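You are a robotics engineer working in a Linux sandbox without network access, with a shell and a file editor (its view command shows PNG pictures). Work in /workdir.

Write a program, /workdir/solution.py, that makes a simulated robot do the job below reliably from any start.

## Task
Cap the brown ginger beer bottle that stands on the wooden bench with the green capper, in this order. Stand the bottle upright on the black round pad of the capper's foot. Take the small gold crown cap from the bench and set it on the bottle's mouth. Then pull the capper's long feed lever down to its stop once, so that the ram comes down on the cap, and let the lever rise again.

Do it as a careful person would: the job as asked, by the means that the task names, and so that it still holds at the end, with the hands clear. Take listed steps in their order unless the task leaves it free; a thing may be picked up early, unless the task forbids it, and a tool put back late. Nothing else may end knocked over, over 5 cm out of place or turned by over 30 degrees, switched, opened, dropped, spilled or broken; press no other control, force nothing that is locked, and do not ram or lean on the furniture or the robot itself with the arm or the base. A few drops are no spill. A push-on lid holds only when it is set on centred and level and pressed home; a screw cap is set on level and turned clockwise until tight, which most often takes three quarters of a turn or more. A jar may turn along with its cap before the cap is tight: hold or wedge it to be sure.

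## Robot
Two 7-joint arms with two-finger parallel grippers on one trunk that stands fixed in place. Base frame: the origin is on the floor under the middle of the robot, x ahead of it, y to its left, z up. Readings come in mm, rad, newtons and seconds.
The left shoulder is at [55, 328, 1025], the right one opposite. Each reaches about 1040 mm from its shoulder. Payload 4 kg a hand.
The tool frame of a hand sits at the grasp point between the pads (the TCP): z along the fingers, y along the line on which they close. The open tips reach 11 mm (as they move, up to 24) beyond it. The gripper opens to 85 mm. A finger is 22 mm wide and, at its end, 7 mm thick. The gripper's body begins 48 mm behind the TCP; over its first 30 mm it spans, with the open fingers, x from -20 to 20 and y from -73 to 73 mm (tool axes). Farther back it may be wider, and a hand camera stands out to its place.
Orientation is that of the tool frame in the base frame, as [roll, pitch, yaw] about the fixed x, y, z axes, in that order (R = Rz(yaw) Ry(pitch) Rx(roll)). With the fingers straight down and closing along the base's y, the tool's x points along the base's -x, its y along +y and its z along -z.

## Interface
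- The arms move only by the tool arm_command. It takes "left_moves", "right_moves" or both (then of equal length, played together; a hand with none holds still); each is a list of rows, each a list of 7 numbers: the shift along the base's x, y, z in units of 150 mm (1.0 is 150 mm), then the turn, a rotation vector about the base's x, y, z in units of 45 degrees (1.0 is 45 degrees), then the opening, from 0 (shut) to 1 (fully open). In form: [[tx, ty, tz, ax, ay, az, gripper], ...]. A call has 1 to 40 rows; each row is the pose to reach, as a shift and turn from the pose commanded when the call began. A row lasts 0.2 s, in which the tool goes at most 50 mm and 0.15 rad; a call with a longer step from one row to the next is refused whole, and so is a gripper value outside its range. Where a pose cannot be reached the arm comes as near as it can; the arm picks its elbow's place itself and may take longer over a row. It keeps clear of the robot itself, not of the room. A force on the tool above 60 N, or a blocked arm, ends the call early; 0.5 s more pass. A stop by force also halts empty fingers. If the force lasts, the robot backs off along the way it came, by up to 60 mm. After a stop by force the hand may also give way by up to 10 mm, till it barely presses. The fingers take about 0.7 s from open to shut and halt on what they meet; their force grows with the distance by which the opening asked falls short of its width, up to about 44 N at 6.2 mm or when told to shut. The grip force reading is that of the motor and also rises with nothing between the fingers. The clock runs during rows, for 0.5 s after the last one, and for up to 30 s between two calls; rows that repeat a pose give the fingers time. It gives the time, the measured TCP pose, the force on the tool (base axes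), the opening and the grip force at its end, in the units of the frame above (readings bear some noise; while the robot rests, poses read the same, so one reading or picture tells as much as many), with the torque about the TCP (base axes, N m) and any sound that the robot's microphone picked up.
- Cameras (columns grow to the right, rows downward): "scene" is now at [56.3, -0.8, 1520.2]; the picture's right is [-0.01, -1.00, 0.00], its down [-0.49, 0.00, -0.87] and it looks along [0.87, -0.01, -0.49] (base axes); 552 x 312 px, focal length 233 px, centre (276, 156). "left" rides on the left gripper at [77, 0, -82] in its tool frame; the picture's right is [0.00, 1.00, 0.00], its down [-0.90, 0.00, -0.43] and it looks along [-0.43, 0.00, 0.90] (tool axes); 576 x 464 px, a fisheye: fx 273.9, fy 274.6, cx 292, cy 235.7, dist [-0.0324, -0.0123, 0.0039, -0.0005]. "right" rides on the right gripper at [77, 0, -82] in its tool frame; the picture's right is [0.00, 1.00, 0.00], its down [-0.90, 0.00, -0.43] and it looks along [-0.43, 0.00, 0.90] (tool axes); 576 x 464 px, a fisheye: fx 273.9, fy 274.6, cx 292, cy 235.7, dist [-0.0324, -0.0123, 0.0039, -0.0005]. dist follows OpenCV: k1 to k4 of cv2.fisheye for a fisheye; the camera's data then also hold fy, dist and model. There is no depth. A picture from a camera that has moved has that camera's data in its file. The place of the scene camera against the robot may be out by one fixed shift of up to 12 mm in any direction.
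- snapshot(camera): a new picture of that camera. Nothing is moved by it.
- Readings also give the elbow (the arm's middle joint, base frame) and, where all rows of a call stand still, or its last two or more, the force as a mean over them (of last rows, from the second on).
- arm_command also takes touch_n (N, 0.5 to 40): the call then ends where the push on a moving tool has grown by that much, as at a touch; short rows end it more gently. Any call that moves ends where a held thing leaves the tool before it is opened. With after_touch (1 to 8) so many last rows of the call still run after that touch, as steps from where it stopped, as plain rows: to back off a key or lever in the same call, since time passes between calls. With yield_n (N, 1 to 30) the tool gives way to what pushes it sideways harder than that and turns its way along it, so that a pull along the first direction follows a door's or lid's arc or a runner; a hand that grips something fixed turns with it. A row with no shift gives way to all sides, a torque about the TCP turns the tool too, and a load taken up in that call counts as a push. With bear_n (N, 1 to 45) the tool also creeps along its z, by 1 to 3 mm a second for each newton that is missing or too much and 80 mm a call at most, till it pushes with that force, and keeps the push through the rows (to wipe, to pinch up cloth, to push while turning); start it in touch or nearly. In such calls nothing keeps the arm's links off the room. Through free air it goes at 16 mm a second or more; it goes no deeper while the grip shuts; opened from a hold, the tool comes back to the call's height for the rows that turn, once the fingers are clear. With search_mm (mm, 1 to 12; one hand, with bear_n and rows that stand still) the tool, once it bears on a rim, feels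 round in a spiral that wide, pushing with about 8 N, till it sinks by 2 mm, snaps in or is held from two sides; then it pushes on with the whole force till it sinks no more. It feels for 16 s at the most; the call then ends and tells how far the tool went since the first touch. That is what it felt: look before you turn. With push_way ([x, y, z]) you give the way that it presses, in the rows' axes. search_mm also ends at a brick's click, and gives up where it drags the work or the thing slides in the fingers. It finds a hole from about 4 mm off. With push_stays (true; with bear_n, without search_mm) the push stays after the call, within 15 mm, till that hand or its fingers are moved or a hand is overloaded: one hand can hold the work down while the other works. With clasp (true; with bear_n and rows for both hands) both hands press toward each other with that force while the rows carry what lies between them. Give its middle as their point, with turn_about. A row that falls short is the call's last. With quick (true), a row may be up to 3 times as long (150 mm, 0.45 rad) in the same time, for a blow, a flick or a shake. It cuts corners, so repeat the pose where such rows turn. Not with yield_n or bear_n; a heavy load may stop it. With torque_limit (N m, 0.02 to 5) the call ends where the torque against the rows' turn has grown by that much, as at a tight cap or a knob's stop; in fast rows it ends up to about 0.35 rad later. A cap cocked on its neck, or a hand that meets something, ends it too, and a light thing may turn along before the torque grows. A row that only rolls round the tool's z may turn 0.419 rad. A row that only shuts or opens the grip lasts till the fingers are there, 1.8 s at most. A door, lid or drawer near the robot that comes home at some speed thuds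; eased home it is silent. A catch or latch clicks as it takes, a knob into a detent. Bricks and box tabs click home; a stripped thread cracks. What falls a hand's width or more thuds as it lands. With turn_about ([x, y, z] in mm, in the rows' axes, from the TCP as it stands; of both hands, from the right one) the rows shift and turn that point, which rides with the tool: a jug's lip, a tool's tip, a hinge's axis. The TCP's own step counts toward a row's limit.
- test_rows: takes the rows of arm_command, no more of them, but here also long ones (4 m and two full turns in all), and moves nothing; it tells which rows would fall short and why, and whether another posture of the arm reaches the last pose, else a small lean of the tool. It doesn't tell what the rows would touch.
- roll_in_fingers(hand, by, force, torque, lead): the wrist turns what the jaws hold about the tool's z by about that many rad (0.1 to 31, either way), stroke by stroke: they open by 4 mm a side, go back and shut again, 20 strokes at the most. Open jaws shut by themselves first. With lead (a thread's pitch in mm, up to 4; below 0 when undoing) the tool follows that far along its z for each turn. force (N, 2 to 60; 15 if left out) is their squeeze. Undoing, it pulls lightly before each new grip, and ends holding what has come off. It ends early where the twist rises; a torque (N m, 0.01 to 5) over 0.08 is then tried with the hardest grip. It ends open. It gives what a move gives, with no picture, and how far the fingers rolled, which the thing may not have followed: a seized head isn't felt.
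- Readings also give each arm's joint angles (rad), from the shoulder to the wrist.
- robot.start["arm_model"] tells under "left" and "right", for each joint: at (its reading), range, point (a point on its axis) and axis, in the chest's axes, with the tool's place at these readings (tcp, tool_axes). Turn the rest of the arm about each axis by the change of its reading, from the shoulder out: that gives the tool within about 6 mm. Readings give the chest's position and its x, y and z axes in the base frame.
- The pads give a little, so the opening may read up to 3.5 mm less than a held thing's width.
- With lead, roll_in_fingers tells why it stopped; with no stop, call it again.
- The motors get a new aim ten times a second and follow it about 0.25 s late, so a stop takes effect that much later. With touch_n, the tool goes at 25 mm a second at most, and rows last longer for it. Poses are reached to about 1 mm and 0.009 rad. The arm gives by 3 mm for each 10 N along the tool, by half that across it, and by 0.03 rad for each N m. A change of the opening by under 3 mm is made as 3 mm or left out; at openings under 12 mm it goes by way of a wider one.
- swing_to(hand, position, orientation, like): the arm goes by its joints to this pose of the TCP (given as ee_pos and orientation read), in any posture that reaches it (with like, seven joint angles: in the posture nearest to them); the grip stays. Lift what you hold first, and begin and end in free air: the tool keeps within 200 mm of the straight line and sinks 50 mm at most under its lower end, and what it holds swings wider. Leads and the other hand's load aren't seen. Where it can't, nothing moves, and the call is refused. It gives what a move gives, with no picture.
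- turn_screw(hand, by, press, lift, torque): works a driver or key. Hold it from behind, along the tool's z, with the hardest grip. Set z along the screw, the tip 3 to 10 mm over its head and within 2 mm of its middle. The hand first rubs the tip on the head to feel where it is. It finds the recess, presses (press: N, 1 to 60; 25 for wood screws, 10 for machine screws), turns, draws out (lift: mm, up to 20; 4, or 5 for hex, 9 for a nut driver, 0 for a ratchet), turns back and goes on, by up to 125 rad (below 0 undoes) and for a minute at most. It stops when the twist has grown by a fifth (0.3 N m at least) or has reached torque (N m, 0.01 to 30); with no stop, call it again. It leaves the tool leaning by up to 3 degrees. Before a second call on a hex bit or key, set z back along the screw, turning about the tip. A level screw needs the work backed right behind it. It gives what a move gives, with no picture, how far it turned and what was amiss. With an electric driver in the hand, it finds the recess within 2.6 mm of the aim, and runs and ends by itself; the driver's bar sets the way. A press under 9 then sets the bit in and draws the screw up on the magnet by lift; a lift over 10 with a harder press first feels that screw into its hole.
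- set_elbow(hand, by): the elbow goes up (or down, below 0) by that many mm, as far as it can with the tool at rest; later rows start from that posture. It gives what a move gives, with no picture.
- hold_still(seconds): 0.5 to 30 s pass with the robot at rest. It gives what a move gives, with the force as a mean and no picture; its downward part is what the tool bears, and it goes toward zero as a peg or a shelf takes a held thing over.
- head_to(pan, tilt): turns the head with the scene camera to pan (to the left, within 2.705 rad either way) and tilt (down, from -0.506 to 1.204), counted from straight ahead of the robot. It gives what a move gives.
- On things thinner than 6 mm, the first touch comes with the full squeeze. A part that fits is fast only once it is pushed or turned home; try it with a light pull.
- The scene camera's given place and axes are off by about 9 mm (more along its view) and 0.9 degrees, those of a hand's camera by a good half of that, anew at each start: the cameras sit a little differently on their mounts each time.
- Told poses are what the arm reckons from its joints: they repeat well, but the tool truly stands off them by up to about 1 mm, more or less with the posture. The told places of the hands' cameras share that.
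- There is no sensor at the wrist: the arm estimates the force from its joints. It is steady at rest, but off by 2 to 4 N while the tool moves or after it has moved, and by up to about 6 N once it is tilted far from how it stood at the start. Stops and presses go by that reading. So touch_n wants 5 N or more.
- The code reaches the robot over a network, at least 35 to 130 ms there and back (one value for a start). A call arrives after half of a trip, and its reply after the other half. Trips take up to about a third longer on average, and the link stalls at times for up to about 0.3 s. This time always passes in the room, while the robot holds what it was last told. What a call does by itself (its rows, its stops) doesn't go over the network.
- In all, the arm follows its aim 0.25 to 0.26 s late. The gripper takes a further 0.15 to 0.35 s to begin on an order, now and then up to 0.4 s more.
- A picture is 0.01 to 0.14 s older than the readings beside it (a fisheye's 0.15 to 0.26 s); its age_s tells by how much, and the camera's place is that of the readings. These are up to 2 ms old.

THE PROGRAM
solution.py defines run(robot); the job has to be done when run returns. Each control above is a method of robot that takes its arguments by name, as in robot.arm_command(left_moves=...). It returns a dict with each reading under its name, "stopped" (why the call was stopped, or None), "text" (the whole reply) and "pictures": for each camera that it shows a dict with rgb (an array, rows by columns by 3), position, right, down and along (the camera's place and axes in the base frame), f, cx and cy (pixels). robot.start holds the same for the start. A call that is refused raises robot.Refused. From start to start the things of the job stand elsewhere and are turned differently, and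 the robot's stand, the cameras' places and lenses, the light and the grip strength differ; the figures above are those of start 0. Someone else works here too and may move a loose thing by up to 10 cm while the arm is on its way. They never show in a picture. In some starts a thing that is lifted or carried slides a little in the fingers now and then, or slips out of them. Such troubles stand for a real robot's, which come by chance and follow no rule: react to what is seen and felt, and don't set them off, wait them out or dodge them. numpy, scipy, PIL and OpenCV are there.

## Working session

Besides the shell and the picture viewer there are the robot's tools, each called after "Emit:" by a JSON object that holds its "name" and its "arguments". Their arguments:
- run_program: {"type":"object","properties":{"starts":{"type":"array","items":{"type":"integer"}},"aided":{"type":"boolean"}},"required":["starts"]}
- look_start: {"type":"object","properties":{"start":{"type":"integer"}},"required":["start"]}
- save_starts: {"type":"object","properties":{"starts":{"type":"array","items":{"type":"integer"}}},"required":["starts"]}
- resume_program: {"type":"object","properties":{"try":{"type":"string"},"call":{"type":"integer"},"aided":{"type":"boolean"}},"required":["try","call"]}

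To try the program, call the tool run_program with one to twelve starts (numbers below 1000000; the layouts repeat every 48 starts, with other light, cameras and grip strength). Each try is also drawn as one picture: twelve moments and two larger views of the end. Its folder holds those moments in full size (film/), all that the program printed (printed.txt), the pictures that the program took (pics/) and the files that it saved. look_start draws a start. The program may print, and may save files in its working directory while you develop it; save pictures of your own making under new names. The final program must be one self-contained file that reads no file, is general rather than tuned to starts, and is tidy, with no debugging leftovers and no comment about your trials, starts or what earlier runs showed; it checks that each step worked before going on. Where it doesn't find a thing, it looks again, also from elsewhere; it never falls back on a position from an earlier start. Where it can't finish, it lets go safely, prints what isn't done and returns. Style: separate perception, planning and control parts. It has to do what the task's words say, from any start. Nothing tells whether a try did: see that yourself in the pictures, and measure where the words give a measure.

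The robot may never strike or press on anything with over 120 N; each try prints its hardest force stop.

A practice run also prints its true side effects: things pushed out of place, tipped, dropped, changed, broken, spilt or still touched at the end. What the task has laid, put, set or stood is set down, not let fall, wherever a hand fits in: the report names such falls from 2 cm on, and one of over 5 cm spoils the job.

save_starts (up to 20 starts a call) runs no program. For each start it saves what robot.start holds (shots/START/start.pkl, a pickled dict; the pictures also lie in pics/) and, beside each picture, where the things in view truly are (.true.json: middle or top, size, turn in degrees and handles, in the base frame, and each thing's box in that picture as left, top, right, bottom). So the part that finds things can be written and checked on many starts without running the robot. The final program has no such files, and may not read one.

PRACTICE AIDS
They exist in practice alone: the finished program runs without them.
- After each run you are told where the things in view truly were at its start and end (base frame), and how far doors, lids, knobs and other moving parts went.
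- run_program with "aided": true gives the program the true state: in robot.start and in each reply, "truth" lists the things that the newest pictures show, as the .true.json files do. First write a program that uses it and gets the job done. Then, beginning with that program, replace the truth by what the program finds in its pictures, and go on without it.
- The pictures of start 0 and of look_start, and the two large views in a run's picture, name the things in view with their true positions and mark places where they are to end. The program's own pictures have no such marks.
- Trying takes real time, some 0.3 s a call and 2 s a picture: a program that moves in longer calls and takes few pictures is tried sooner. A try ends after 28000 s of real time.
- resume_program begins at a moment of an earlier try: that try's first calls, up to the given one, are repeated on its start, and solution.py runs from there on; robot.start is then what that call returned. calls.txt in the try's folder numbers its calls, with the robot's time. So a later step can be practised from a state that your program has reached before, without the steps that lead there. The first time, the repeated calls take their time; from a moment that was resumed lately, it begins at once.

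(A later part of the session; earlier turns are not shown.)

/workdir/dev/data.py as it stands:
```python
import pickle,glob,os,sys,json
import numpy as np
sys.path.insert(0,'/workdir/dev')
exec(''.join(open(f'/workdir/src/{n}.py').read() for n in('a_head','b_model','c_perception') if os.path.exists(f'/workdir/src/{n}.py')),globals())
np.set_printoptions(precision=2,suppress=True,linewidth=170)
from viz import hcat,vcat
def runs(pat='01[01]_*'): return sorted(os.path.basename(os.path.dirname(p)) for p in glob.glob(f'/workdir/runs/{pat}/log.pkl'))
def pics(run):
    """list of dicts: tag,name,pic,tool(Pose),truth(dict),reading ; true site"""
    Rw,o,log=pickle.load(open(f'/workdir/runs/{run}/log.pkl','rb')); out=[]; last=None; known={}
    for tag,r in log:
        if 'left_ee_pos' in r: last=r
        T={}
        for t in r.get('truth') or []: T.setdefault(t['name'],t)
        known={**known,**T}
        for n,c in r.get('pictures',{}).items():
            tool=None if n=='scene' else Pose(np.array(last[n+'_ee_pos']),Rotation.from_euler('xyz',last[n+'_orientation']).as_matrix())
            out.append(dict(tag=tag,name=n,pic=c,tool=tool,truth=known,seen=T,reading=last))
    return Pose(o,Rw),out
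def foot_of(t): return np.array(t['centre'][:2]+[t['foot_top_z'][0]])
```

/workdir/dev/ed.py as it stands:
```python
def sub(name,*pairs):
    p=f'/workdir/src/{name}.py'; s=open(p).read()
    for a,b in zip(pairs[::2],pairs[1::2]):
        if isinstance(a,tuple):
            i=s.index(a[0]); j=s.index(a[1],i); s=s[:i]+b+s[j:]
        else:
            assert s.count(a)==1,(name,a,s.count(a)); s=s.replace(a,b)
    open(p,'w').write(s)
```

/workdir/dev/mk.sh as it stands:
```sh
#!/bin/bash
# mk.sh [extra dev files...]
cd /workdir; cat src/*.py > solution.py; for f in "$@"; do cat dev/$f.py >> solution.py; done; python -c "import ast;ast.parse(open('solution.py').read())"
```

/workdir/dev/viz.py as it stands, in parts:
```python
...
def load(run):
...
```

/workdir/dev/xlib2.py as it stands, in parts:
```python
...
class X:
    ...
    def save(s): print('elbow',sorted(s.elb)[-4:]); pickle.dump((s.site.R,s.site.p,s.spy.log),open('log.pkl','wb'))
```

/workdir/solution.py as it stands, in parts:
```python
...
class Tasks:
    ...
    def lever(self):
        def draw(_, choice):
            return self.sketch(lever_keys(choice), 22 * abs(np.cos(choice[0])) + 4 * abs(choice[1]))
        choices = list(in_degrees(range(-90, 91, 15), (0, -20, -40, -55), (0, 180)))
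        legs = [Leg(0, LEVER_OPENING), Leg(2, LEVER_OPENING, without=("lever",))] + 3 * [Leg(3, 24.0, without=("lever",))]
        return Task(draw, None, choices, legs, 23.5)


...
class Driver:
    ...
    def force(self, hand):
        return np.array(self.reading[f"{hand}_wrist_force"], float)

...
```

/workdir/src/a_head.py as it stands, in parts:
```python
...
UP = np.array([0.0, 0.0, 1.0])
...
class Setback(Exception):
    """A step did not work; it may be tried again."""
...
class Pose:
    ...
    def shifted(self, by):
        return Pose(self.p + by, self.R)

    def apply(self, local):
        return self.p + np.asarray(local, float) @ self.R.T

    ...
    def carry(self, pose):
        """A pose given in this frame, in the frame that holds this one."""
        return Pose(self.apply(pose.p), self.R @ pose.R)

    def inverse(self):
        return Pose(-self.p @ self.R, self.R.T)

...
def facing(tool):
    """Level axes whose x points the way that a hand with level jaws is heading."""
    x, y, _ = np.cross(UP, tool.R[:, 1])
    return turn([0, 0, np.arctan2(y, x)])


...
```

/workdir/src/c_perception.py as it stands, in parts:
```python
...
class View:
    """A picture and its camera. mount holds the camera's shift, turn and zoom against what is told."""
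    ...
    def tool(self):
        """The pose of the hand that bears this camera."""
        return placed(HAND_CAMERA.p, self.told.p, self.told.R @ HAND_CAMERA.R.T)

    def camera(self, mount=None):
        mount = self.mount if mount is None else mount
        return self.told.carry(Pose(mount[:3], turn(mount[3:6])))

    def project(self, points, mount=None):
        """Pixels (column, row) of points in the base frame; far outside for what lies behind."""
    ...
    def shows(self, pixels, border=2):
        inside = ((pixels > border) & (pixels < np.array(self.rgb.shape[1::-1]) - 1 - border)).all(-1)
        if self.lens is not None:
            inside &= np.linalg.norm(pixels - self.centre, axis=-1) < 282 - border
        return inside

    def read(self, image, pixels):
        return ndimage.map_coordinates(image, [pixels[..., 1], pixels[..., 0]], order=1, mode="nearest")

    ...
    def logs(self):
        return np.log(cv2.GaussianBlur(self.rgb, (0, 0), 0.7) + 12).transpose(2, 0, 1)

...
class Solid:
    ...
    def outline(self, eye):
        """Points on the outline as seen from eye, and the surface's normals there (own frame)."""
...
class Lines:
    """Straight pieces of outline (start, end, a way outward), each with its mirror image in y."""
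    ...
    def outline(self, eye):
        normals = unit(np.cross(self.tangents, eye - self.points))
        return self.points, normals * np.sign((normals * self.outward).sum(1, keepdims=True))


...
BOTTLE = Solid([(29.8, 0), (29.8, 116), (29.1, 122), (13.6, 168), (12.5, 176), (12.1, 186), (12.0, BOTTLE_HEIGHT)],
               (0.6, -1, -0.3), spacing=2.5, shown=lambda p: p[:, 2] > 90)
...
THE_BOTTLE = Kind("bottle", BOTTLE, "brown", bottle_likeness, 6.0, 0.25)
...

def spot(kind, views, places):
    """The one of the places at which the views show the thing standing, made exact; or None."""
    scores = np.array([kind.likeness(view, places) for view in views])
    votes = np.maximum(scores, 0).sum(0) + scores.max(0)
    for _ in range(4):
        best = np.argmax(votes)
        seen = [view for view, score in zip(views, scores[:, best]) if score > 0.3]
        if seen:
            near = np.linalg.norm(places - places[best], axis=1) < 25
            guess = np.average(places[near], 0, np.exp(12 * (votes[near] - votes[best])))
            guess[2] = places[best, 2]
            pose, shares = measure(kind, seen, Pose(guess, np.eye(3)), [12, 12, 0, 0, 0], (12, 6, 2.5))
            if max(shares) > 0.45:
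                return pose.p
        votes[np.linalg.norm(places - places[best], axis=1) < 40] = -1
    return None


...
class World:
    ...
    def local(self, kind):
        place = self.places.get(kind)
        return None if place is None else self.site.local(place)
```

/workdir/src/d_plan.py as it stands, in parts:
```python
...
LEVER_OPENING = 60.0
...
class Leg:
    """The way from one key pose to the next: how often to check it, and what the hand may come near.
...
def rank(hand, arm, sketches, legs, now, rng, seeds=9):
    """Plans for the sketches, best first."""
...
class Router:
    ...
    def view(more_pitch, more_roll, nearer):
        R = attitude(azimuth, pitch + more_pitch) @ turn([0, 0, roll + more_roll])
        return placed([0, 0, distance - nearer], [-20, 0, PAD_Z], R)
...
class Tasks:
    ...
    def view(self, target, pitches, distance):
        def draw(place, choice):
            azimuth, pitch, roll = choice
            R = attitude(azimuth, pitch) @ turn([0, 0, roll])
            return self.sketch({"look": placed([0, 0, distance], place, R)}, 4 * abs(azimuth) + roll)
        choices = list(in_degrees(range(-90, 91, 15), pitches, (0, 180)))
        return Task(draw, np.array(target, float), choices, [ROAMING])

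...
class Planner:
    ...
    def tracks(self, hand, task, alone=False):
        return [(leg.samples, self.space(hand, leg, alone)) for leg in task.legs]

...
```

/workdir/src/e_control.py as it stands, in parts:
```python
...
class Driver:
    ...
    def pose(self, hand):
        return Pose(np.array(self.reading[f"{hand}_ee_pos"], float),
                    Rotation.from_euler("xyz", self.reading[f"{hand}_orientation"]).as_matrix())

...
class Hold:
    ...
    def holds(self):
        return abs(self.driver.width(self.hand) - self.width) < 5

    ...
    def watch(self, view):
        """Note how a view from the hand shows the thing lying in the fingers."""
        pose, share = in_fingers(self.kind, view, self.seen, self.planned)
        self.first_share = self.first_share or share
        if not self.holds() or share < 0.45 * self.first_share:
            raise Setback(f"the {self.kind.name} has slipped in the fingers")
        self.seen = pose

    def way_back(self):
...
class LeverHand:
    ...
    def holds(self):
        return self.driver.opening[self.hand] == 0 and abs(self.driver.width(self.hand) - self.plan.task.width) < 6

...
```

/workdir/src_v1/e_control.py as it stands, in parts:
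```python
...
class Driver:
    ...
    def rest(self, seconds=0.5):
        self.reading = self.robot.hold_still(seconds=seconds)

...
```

View /workdir/pics/sheet.png

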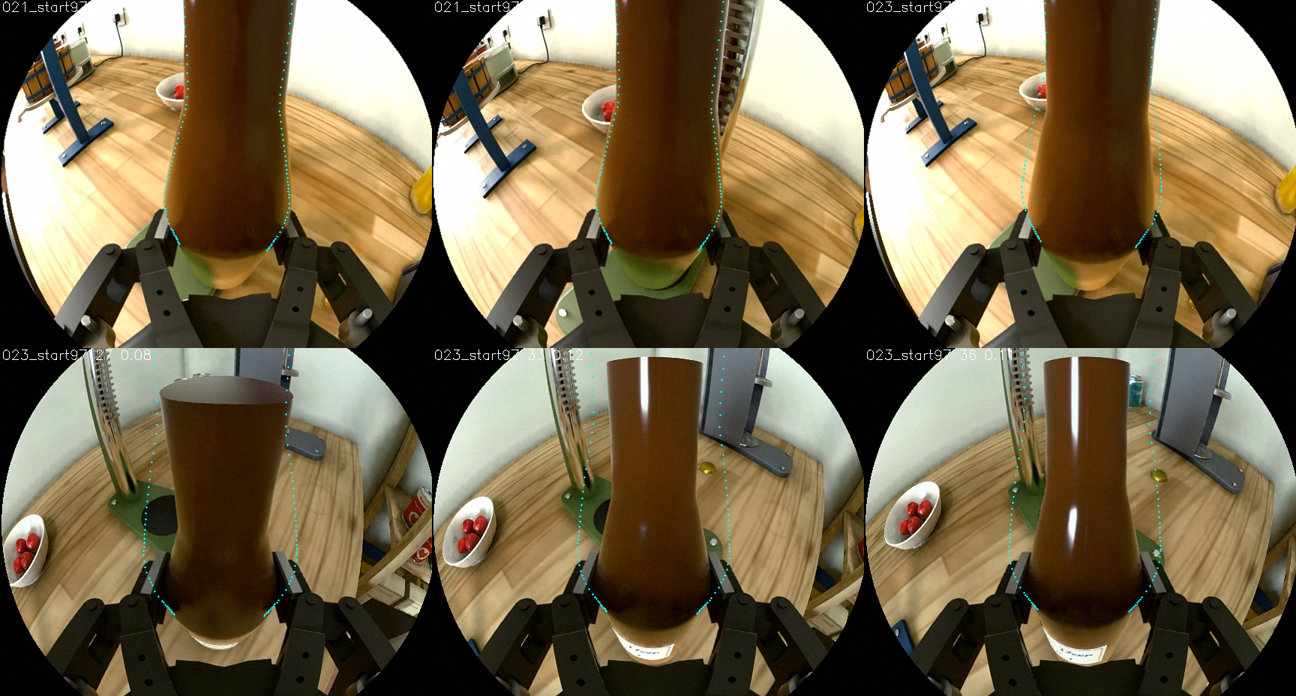

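```bash
cd /workdir/dev; cat > t_slide.py <<'E'
from data import *
import time
def contrast(view,pose,gap=1.2):
    pts,n=BOTTLE.outline(pose.local(view.camera().p)); k=(pts[:,2]>122)&(pts[:,2]<205); pts,n=pts[k],n[k]
    a,b=(view.project(pose.apply(pts+s*gap*n)) for s in(-1,1))
    ok=view.shows(a,6)&view.shows(b,6)
    d=view.read(view.logs[1],b)-view.read(view.logs[1],a)
    return np.clip(d[ok],-0.4,0.4).sum()/0.4/max(ok.sum(),12)
D=[]
for run in runs(sys.argv[1]):
    try: S,P=pics(run); sp,sR,mounts=pickle.load(open(f'/workdir/runs/{run}/mounts.pkl','rb'))
    except Exception: continue
    out=[]; planned=None
    for i,p in enumerate(P):
        tag=p['tag']
        if not('watch<stand_bottle' in tag or 'watch<carry_bottle' in tag): planned=None; continue
        t=p['seen'].get('ginger beer bottle')
        if not t or t['tilt']>3: continue
        v=View(p['pic'],mounts.get(p['name'])); foot=np.array(t['centre'])-106*UP
        true=v.tool.inverse().carry(Pose(foot,facing(v.tool)))
        if planned is None: planned=true; out.append('|')
        sl=-planned.local(true.p)[2]
        D.append((run,i,p['pic'],mounts.get(p['name']),planned.p,planned.R,true.p,true.R,out[-1]=='|'))
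        ss=np.arange(-8,50,2.); c=[contrast(v,v.tool.carry(planned.shifted(-s*planned.R[:,2]))) for s in ss]
        out.append(f'{sl:.0f}>{ss[np.argmax(c)]:.0f}({max(c):.2f})')
    print(run,' '.join(out))
pickle.dump(D,open('/tmp/slide.pkl','wb'))
E
python t_slide.py '0[12]*' | tail -60
```

```text
012_start2 
012_start8 
013_start1 
013_start11 
013_start18 
013_start21 
013_start24 
013_start29 
013_start32 
013_start33 
015_start1 | -0>0(0.93) 0>0(0.90) 0>0(0.90) 2>4(0.90) 3>8(0.79)
015_start18 | -0>4(1.00) 7>10(1.00) 6>10(1.00) 6>10(0.98) 6>10(0.99)
015_start21 | -0>4(0.98) 0>4(0.98) -0>4(0.98) 0>2(0.99) -0>4(0.90)
015_start49 | -0>6(0.91) 0>6(0.92) 0>4(1.00) -0>4(0.98) -1>4(0.97)
015_start50 | -0>2(0.98) 0>2(0.96) -0>2(0.96) 0>2(0.97) -1>4(0.84)
015_start53 | -0>4(0.91) 0>4(0.89) 0>2(0.90) 0>2(0.94) 0>4(0.85)
016_start53 | -0>2(0.94) 0>2(0.93) 0>4(0.92) 0>2(0.93) -0>2(0.77)
017_start10 | -0>6(1.00) 0>6(1.00) 0>6(1.00) 35>48(0.66) | -0>6(0.97) 0>6(0.98) -0>6(0.98) -1>4(1.00) -1>4(0.97) | -0>6(0.93) -0>6(0.89)
017_start13 | -0>4(0.79) 0>2(0.79) -0>2(0.78)
017_start3 | -0>4(0.92) 0>4(0.96) 0>4(0.97) 33>44(0.67) | -0>2(0.93) 0>2(0.88) 0>2(0.90) -0>4(0.98) -0>4(0.91)
017_start4 | -0>4(0.90) -0>4(0.86) -0>0(0.95) 33>40(0.69) | -0>0(0.86) 35>48(0.74) | -0>2(0.90) 1>0(0.83) 1>0(0.84) 0>4(0.95) 0>4(0.86)
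017_start7 | -0>8(0.75) 0>8(0.78) -0>8(0.78) 15>22(0.94) | -0>2(0.73) -0>2(0.78) -0>2(0.77) 0>8(0.70) 0>10(0.64)
017_start9 | -0>8(0.59) 0>8(0.62) 0>8(0.62) 21>24(0.97) | -0>2(0.95) -1>2(0.96) 0>2(0.97) 0>6(0.97) 0>6(1.00)
019_start10 | -0>4(0.80) -0>4(0.79) 0>4(0.91) 1>4(0.92) 0>8(0.71)
019_start3 | -0>4(0.92) 1>4(0.97) -1>4(0.97) -0>2(0.96) -0>4(0.88)
019_start4 | -0>2(0.91) -1>2(0.89) 0>0(0.98) -0>4(0.96) 4>8(0.90)
019_start9 | -0>8(0.81) 0>6(0.83) 0>8(0.83) 0>4(0.99) 0>4(1.00)
020_start107 | -0>2(0.89) 0>2(0.79) -0>-2(0.78) 0>0(0.84) 0>2(0.87) -0>2(0.85)
020_start117 | -0>-2(0.98) -0>-2(0.98) -0>-4(0.97) 1>-4(0.89) 1>-4(0.75)
020_start98 | -0>4(0.97) -0>4(0.94) -0>4(0.95) -0>4(0.85) -0>8(0.73)
021_start110 | -0>2(0.97) -0>2(0.95) 0>2(0.95) -0>2(0.99) 0>4(0.91)
021_start128 | -0>4(0.74) 0>6(0.73) -0>6(0.71) -0>8(0.65) -0>10(0.42)
021_start97 | -0>2(0.82) -0>2(0.87) -1>2(0.86) -1>4(0.96) -0>6(0.65)
023_start107 | -0>10(0.70) -1>8(0.70) 1>4(0.91) 0>0(0.83) 0>6(0.77)
023_start117 | -0>-2(0.98) -0>-2(0.98) -0>-2(0.98) 1>-4(0.94) 1>-2(0.98)
023_start120 | -0>6(0.92) 0>6(0.93) 0>4(0.98) -0>4(0.85) 0>2(0.79)
023_start125 | -0>6(0.86) 0>6(0.86) -0>6(0.85) 1>4(0.90) 0>6(0.88)
023_start4 | -0>2(0.99) 0>4(1.00) 0>4(1.00) 5>8(0.95) 6>10(0.89)
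023_start97 | -0>0(0.95) -0>0(0.91) -1>2(0.60) 4>8(0.93) | -0>2(0.97) 35>48(0.72) | -0>2(0.98) 29>44(0.74) 29>42(0.74) | -0>4(0.98) -0>6(0.97) -0>6(0.98) 1>4(0.97) 0>4(0.97)
```

```bash
cd /workdir/dev; cat > t_slide2.py <<'E'
from data import *
from PIL import Image
D=pickle.load(open('/tmp/slide.pkl','rb')); ims=[]
want=[('023_start97',3),('023_start97',8),('021_start128',4),('023_start107',0),('023_start117',1),('017_start7',3)]
for r,k in want:
    run,i,pic,m,pp,pR,tp,tR,first=[d for d in D if d[0]==r][k]
    v=View(pic,m); pose=v.tool.carry(Pose(tp,tR)); im=np.array(pic['rgb']).copy()
    im=cv2.resize(im,None,fx=2,fy=2)
    pts,_=BOTTLE.outline(pose.local(v.camera().p))
    for x,y in v.project(pose.apply(pts)): cv2.circle(im,(int(2*x+.5),int(2*y+.5)),2,(0,255,255),-1)
    ims.append(im[0:760,340:820]); print(run,i,tp)
Image.fromarray(np.hstack(ims)).resize((1728,456)).save('/workdir/pics/sheet.png')
E
python t_slide2.py
```

```text
023_start97 11 [-77.83   0.24  43.72]
023_start97 32 [-100.07   -0.3    55.05]
021_start128 12 [-75.16  -1.26  42.07]
023_start107 8 [-82.32   1.25  18.98]
023_start117 9 [-86.03  -0.08  18.65]
017_start7 11 [-87.58   1.68  49.4 ]
```

View /workdir/pics/sheet.png

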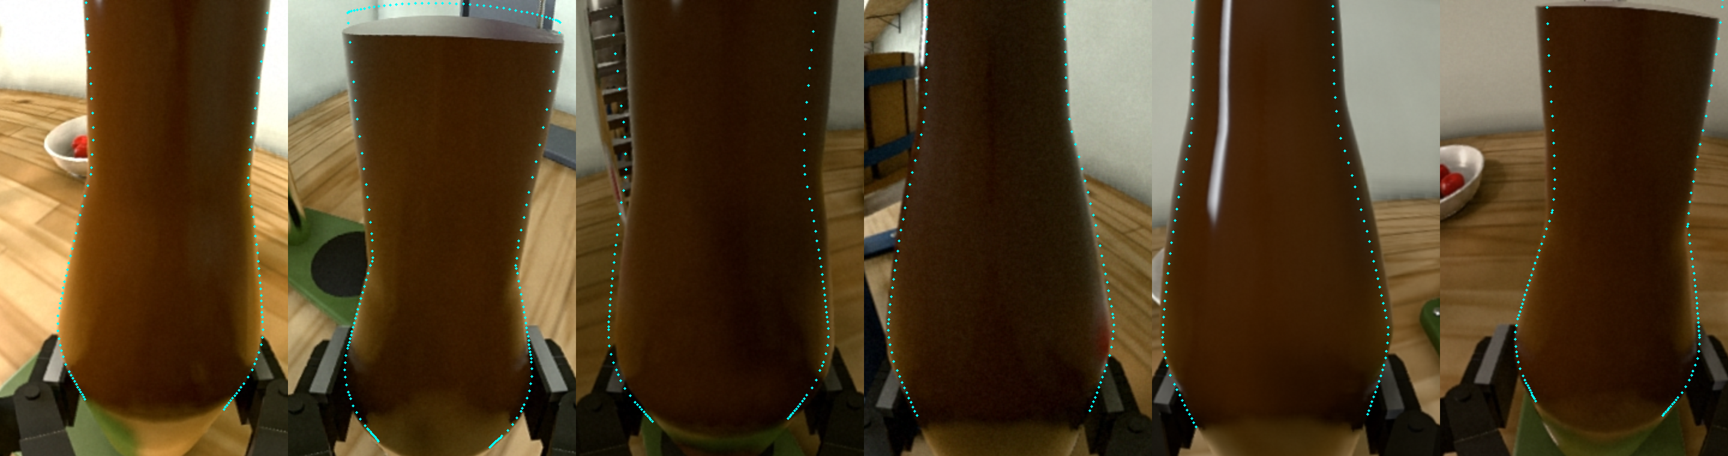

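```bash
cd /workdir; cat > /tmp/e.py <<'E'
import sys; sys.path.insert(0,'/workdir/dev')
from ed import sub
sub('c_perception', '''def spot(kind, views, places):
''','''def has_sunk(view, planned):
    """Whether a held bottle's dark neck and shoulder show far below their planned place (tool frame), or not at all."""
    def contrast(sag):
        pose = view.tool.carry(planned).shifted(-sag * UP)
        points, normals = BOTTLE.outline(pose.local(view.camera().p))
        inner, outer = (view.project(pose.apply(points + gap * normals)) for gap in (-1.2, 1.2))
        keep = view.shows(inner, 6) & view.shows(outer, 6) & (points[:, 2] > 122) & (points[:, 2] < 205)
        steps = view.read(view.logs[1], outer[keep]) - view.read(view.logs[1], inner[keep])
        return np.clip(steps / 0.4, -1, 1).sum() / max(len(steps), 12)
    sag = max(range(-8, 50, 2), key=contrast)
    return sag > 20 or contrast(sag) < 0.25


def spot(kind, views, places):
''')
sub('e_control','''        if not self.holds() or share < 0.45 * self.first_share:
            raise Setback(f"the {self.kind.name} has slipped in the fingers")
        self.seen = pose
''','''        sure = share >= 0.45 * self.first_share
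        if not self.holds() or (has_sunk(view, self.planned) if self.kind is THE_BOTTLE else not sure):
            raise Setback(f"the {self.kind.name} has slipped in the fingers")
        if sure:
            self.seen = pose
''')
E
python /tmp/e.py; cd dev; cat > t_slide3.py <<'E'
from data import *
import inspect
src=open('/workdir/src/c_perception.py').read(); a=src.index('def has_sunk'); exec(src[a:src.index('def spot')].replace('return sag > 20 or contrast(sag) < 0.25','return sag,contrast(sag)'))
D=pickle.load(open('/tmp/slide.pkl','rb')); out=[]
for run,i,pic,m,pp,pR,tp,tR,first in D:
    v=View(pic,m); planned=Pose(np.array([0,0,3.])+v.tool.R.T@(-85*UP),v.tool.R.T@facing(v.tool))
    sag,c=has_sunk(v,planned); out.append((round(-planned.local(tp)[2]),sag,round(float(c),2),run,i))
good=[o for o in out if o[0]<9]
print(len(good),sorted(good,key=lambda o:-o[1])[:6],sorted(good,key=lambda o:o[2])[:6],sep='\n')
print([o[:3] for o in out if o[0]>=9])
E
python t_slide3.py
```

```text
168
[(7, 10, 1.0, '015_start18', 9), (6, 10, 1.0, '015_start18', 10), (6, 10, 0.99, '015_start18', 11), (6, 10, 0.99, '015_start18', 12), (6, 10, 0.9, '023_start4', 12), (3, 8, 0.93, '015_start1', 12)]
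[(-1, 8, 0.61, '019_start9', 11), (-1, 6, 0.64, '017_start9', 11), (-1, 6, 0.65, '017_start9', 10), (-1, 6, 0.66, '019_start9', 12), (-1, 6, 0.67, '019_start9', 10), (-2, 8, 0.69, '023_start107', 9)]
[(34, 48, 0.7), (32, 44, 0.67), (33, 48, 0.74), (34, 48, 0.75), (14, 22, 0.87), (19, 22, 0.94), (33, 46, 0.7), (28, 38, 0.73), (28, 38, 0.77)]
```

```bash
cd /workdir; sed -i 's/return sag > 20 or contrast(sag) < 0.25/return sag > 16 or contrast(sag) < 0.3/' src/c_perception.py; grep -ho "pulled.*" runs/0{15,16,17,19,20,21,22,23}*/printed.txt | cut -c1-110
```

```text
pulled [-60.   0. 180.] a55.1 5@47.5 6@50.5 6@51.9 6@53.4 10@54.5 22@54.7 33@54.9 t=175.0
pulled [-75. -20.   0.] a54.8 9@51.6 6@52.7 7@54.3 10@54.6 17@54.7 23@54.8 29@54.9 t=189.6
pulled [-45.   0. 180.] a54.7 8@50.0 9@51.6 12@52.5 10@54.4 17@54.5 22@54.6 28@54.7 t=243.5
pulled [-45. -20. 180.] a55.2 9@47.3 9@50.3 10@51.7 14@52.7 11@54.4 20@54.6 31@54.8 t=180.2
pulled [-90. -20. 180.] a54.6 5@50.4 7@51.7 9@52.7 9@54.5 16@54.6 22@54.7 30@54.8 t=164.7
pulled [-90. -20. 180.] a54.9 6@50.0 6@51.7 10@52.6 7@54.4 17@54.6 21@54.7 30@54.9 t=156.0
pulled [-90. -20. 180.] a54.8 6@50.0 6@51.7 5@53.2 6@54.4 14@54.6 21@54.7 29@54.9 Vr92 
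pulled [-90. -20. 180.] a54.7 7@51.9 13@52.7 10@54.5 15@54.6 24@54.7 29@54.8 37@54.9 
pulled [-60.   0.   0.] a54.7 8@47.7 8@50.5 6@52.0 11@52.7 12@54.5 19@54.7 28@54.8 Vl125a 
pulled [-75. -20. 180.] a54.7 5@51.6 7@52.6 6@54.4 9@54.5 16@54.6 22@54.7 26@54.8 Vr86 
pulled [-90. -20. 180.] a54.7 8@50.6 9@52.0 9@53.5 14@54.5 24@54.7 28@54.8 34@54.9 
pulled [-90. -20. 180.] a54.5 8@50.4 8@52.1 12@52.7 8@54.5 17@54.7 24@54.8 31@54.9 
pulled [-90. -20. 180.] a54.9 11@50.3 11@52.1 17@52.7 14@54.4 23@54.6 30@54.7 36@54.8 
pulled [-90. -20. 180.] a55.0 7@50.3 8@51.5 11@52.7 7@54.4 15@54.6 23@54.7 28@54.8 Vl84 
pulled [-90. -20. 180.] a55.0 11@47.2 10@50.2 11@51.8 13@52.7 11@54.4 17@54.6 26@54.8 Vr28 
pulled [-75. -20.   0.] a54.9 9@47.4 9@50.4 9@51.8 10@52.7 11@54.4 19@54.6 25@54.7 Vr82 
pulled [-60.   0. 180.] a53.8 18@54.5 25@54.6 31@54.7 35@54.8 40@54.9 41@54.9 45@55.0 
pulled [-90. -20. 180.] a54.7 6@51.6 6@52.6 4@54.4 11@54.6 18@54.7 22@54.8 27@54.9 
pulled [-90. -20. 180.] a54.6 5@50.6 5@52.0 8@52.7 7@54.5 15@54.7 22@54.8 28@54.9 Vr52 
pulled [-90. -20. 180.] a54.8 8@50.4 8@52.0 13@52.7 11@54.5 20@54.7 25@54.7 33@54.8 
pulled [-45.   0. 180.] a54.9 10@47.4 11@50.5 11@52.0 11@53.4 14@54.5 25@54.7 35@54.9 Vl111a 
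```

```bash
cd /workdir; cat > /tmp/e.py <<'E'
import sys; sys.path.insert(0,'/workdir/dev')
from ed import sub
sub('e_control','''            if (self.driver.force(self.hand) - unloaded) @ back > np.clip(28 - 14 * beyond, 12, 48):
                break
        if beyond < -1.2 or not self.holds():
''','''            load = (self.driver.force(self.hand) - unloaded) @ back
            if load > np.clip(28 - 14 * beyond, 12, self.HARDEST_PULL):
                break
        if beyond < (-4.0 if load > self.HARDEST_PULL else -1.2) or not self.holds():
''','''    """A hand at the capper's lever. Angles are in degrees from the lever's rest."""
''','''    """A hand at the capper's lever. Angles are in degrees from the lever's rest."""

    HARDEST_PULL = 44.0
''')
sub('f_job','SETBACKS = 14','SETBACKS = 20','SETBACKS_ALIKE = 4','SETBACKS_ALIKE = 7')
E
python /tmp/e.py; dev/mk.sh; awk 'length>120{print FILENAME":"FNR": "length}' src/*.py; python -m pyflakes solution.py 2>&1 | head; python - <<'E'
import ast,re
s=open('/workdir/solution.py').read(); t=ast.parse(s)
names=set()
for n in ast.walk(t):
    if isinstance(n,(ast.FunctionDef,ast.ClassDef)): names.add(n.name)
    if isinstance(n,ast.Name): names.add(n.id)
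    if isinstance(n,ast.Attribute) and isinstance(n.ctx,ast.Store): names.add(n.attr)
    if isinstance(n,ast.arg): names.add(n.arg)
print([n for n in names if len(re.findall(r'\b'+n+r'\b',s))<2])
E
```

```text
src/c_perception.py:188: 123
src/d_plan.py:495: 122
src/d_plan.py:528: 121
python3.13: No module named pyflakes
['reversed', 'slice', 'iter', 'property']
```

```bash
cd /workdir; cat > /tmp/e.py <<'E'
import sys; sys.path.insert(0,'/workdir/dev')
from ed import sub
sub('c_perception','''OPEN_FINGERS = Lines([((10.45, 43.5, 9.4), (10.45, 47.3, 9.4), (0, 0, 1)), ((8, 42.05, 9.4), (-8, 42.05, 9.4), (0, -1, 0)),
''','''OPEN_FINGERS = Lines([((10.45, 43.5, 9.4), (10.45, 47.3, 9.4), (0, 0, 1)),
                      ((8, 42.05, 9.4), (-8, 42.05, 9.4), (0, -1, 0)),
''')
sub('d_plan','''        legs = [Leg(0, LEVER_OPENING), Leg(2, LEVER_OPENING, without=("lever",))] + 3 * [Leg(3, 24.0, without=("lever",))]
''','''        legs = [Leg(0, LEVER_OPENING), Leg(2, LEVER_OPENING, without=("lever",))]
        legs += 3 * [Leg(3, 24.0, without=("lever",))]
''','''        return rank(hand, self.arms[hand], task.sketches, self.tracks(hand, task, True), self.posture_of(hand), self.rng)
''','''        tracks = self.tracks(hand, task, alone=True)
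        return rank(hand, self.arms[hand], task.sketches, tracks, self.posture_of(hand), self.rng)
''')
E
python /tmp/e.py; dev/mk.sh spy; ls runs | sed 's/.*_start//' | sort -n | uniq -c | awk '{printf "%s(%s) ", $2, $1}'; echo; ls runs | grep -E '^0(1[5-9]|2)' | sed 's/.*_start//' | awk '{print $1%48}' | sort -n | uniq | xargs
```

```text
1(4) 2(4) 3(3) 4(3) 7(1) 8(1) 9(2) 10(3) 11(3) 13(1) 18(2) 21(2) 22(1) 24(1) 29(1) 32(1) 33(1) 48(1) 49(3) 50(1) 52(1) 53(2) 54(1) 58(1) 61(1) 62(1) 64(1) 73(1) 75(2) 80(2) 97(3) 98(1) 107(2) 110(1) 117(2) 120(1) 125(1) 128(1) 
1 2 3 4 5 7 9 10 11 13 14 18 21 24 27 29 32
```

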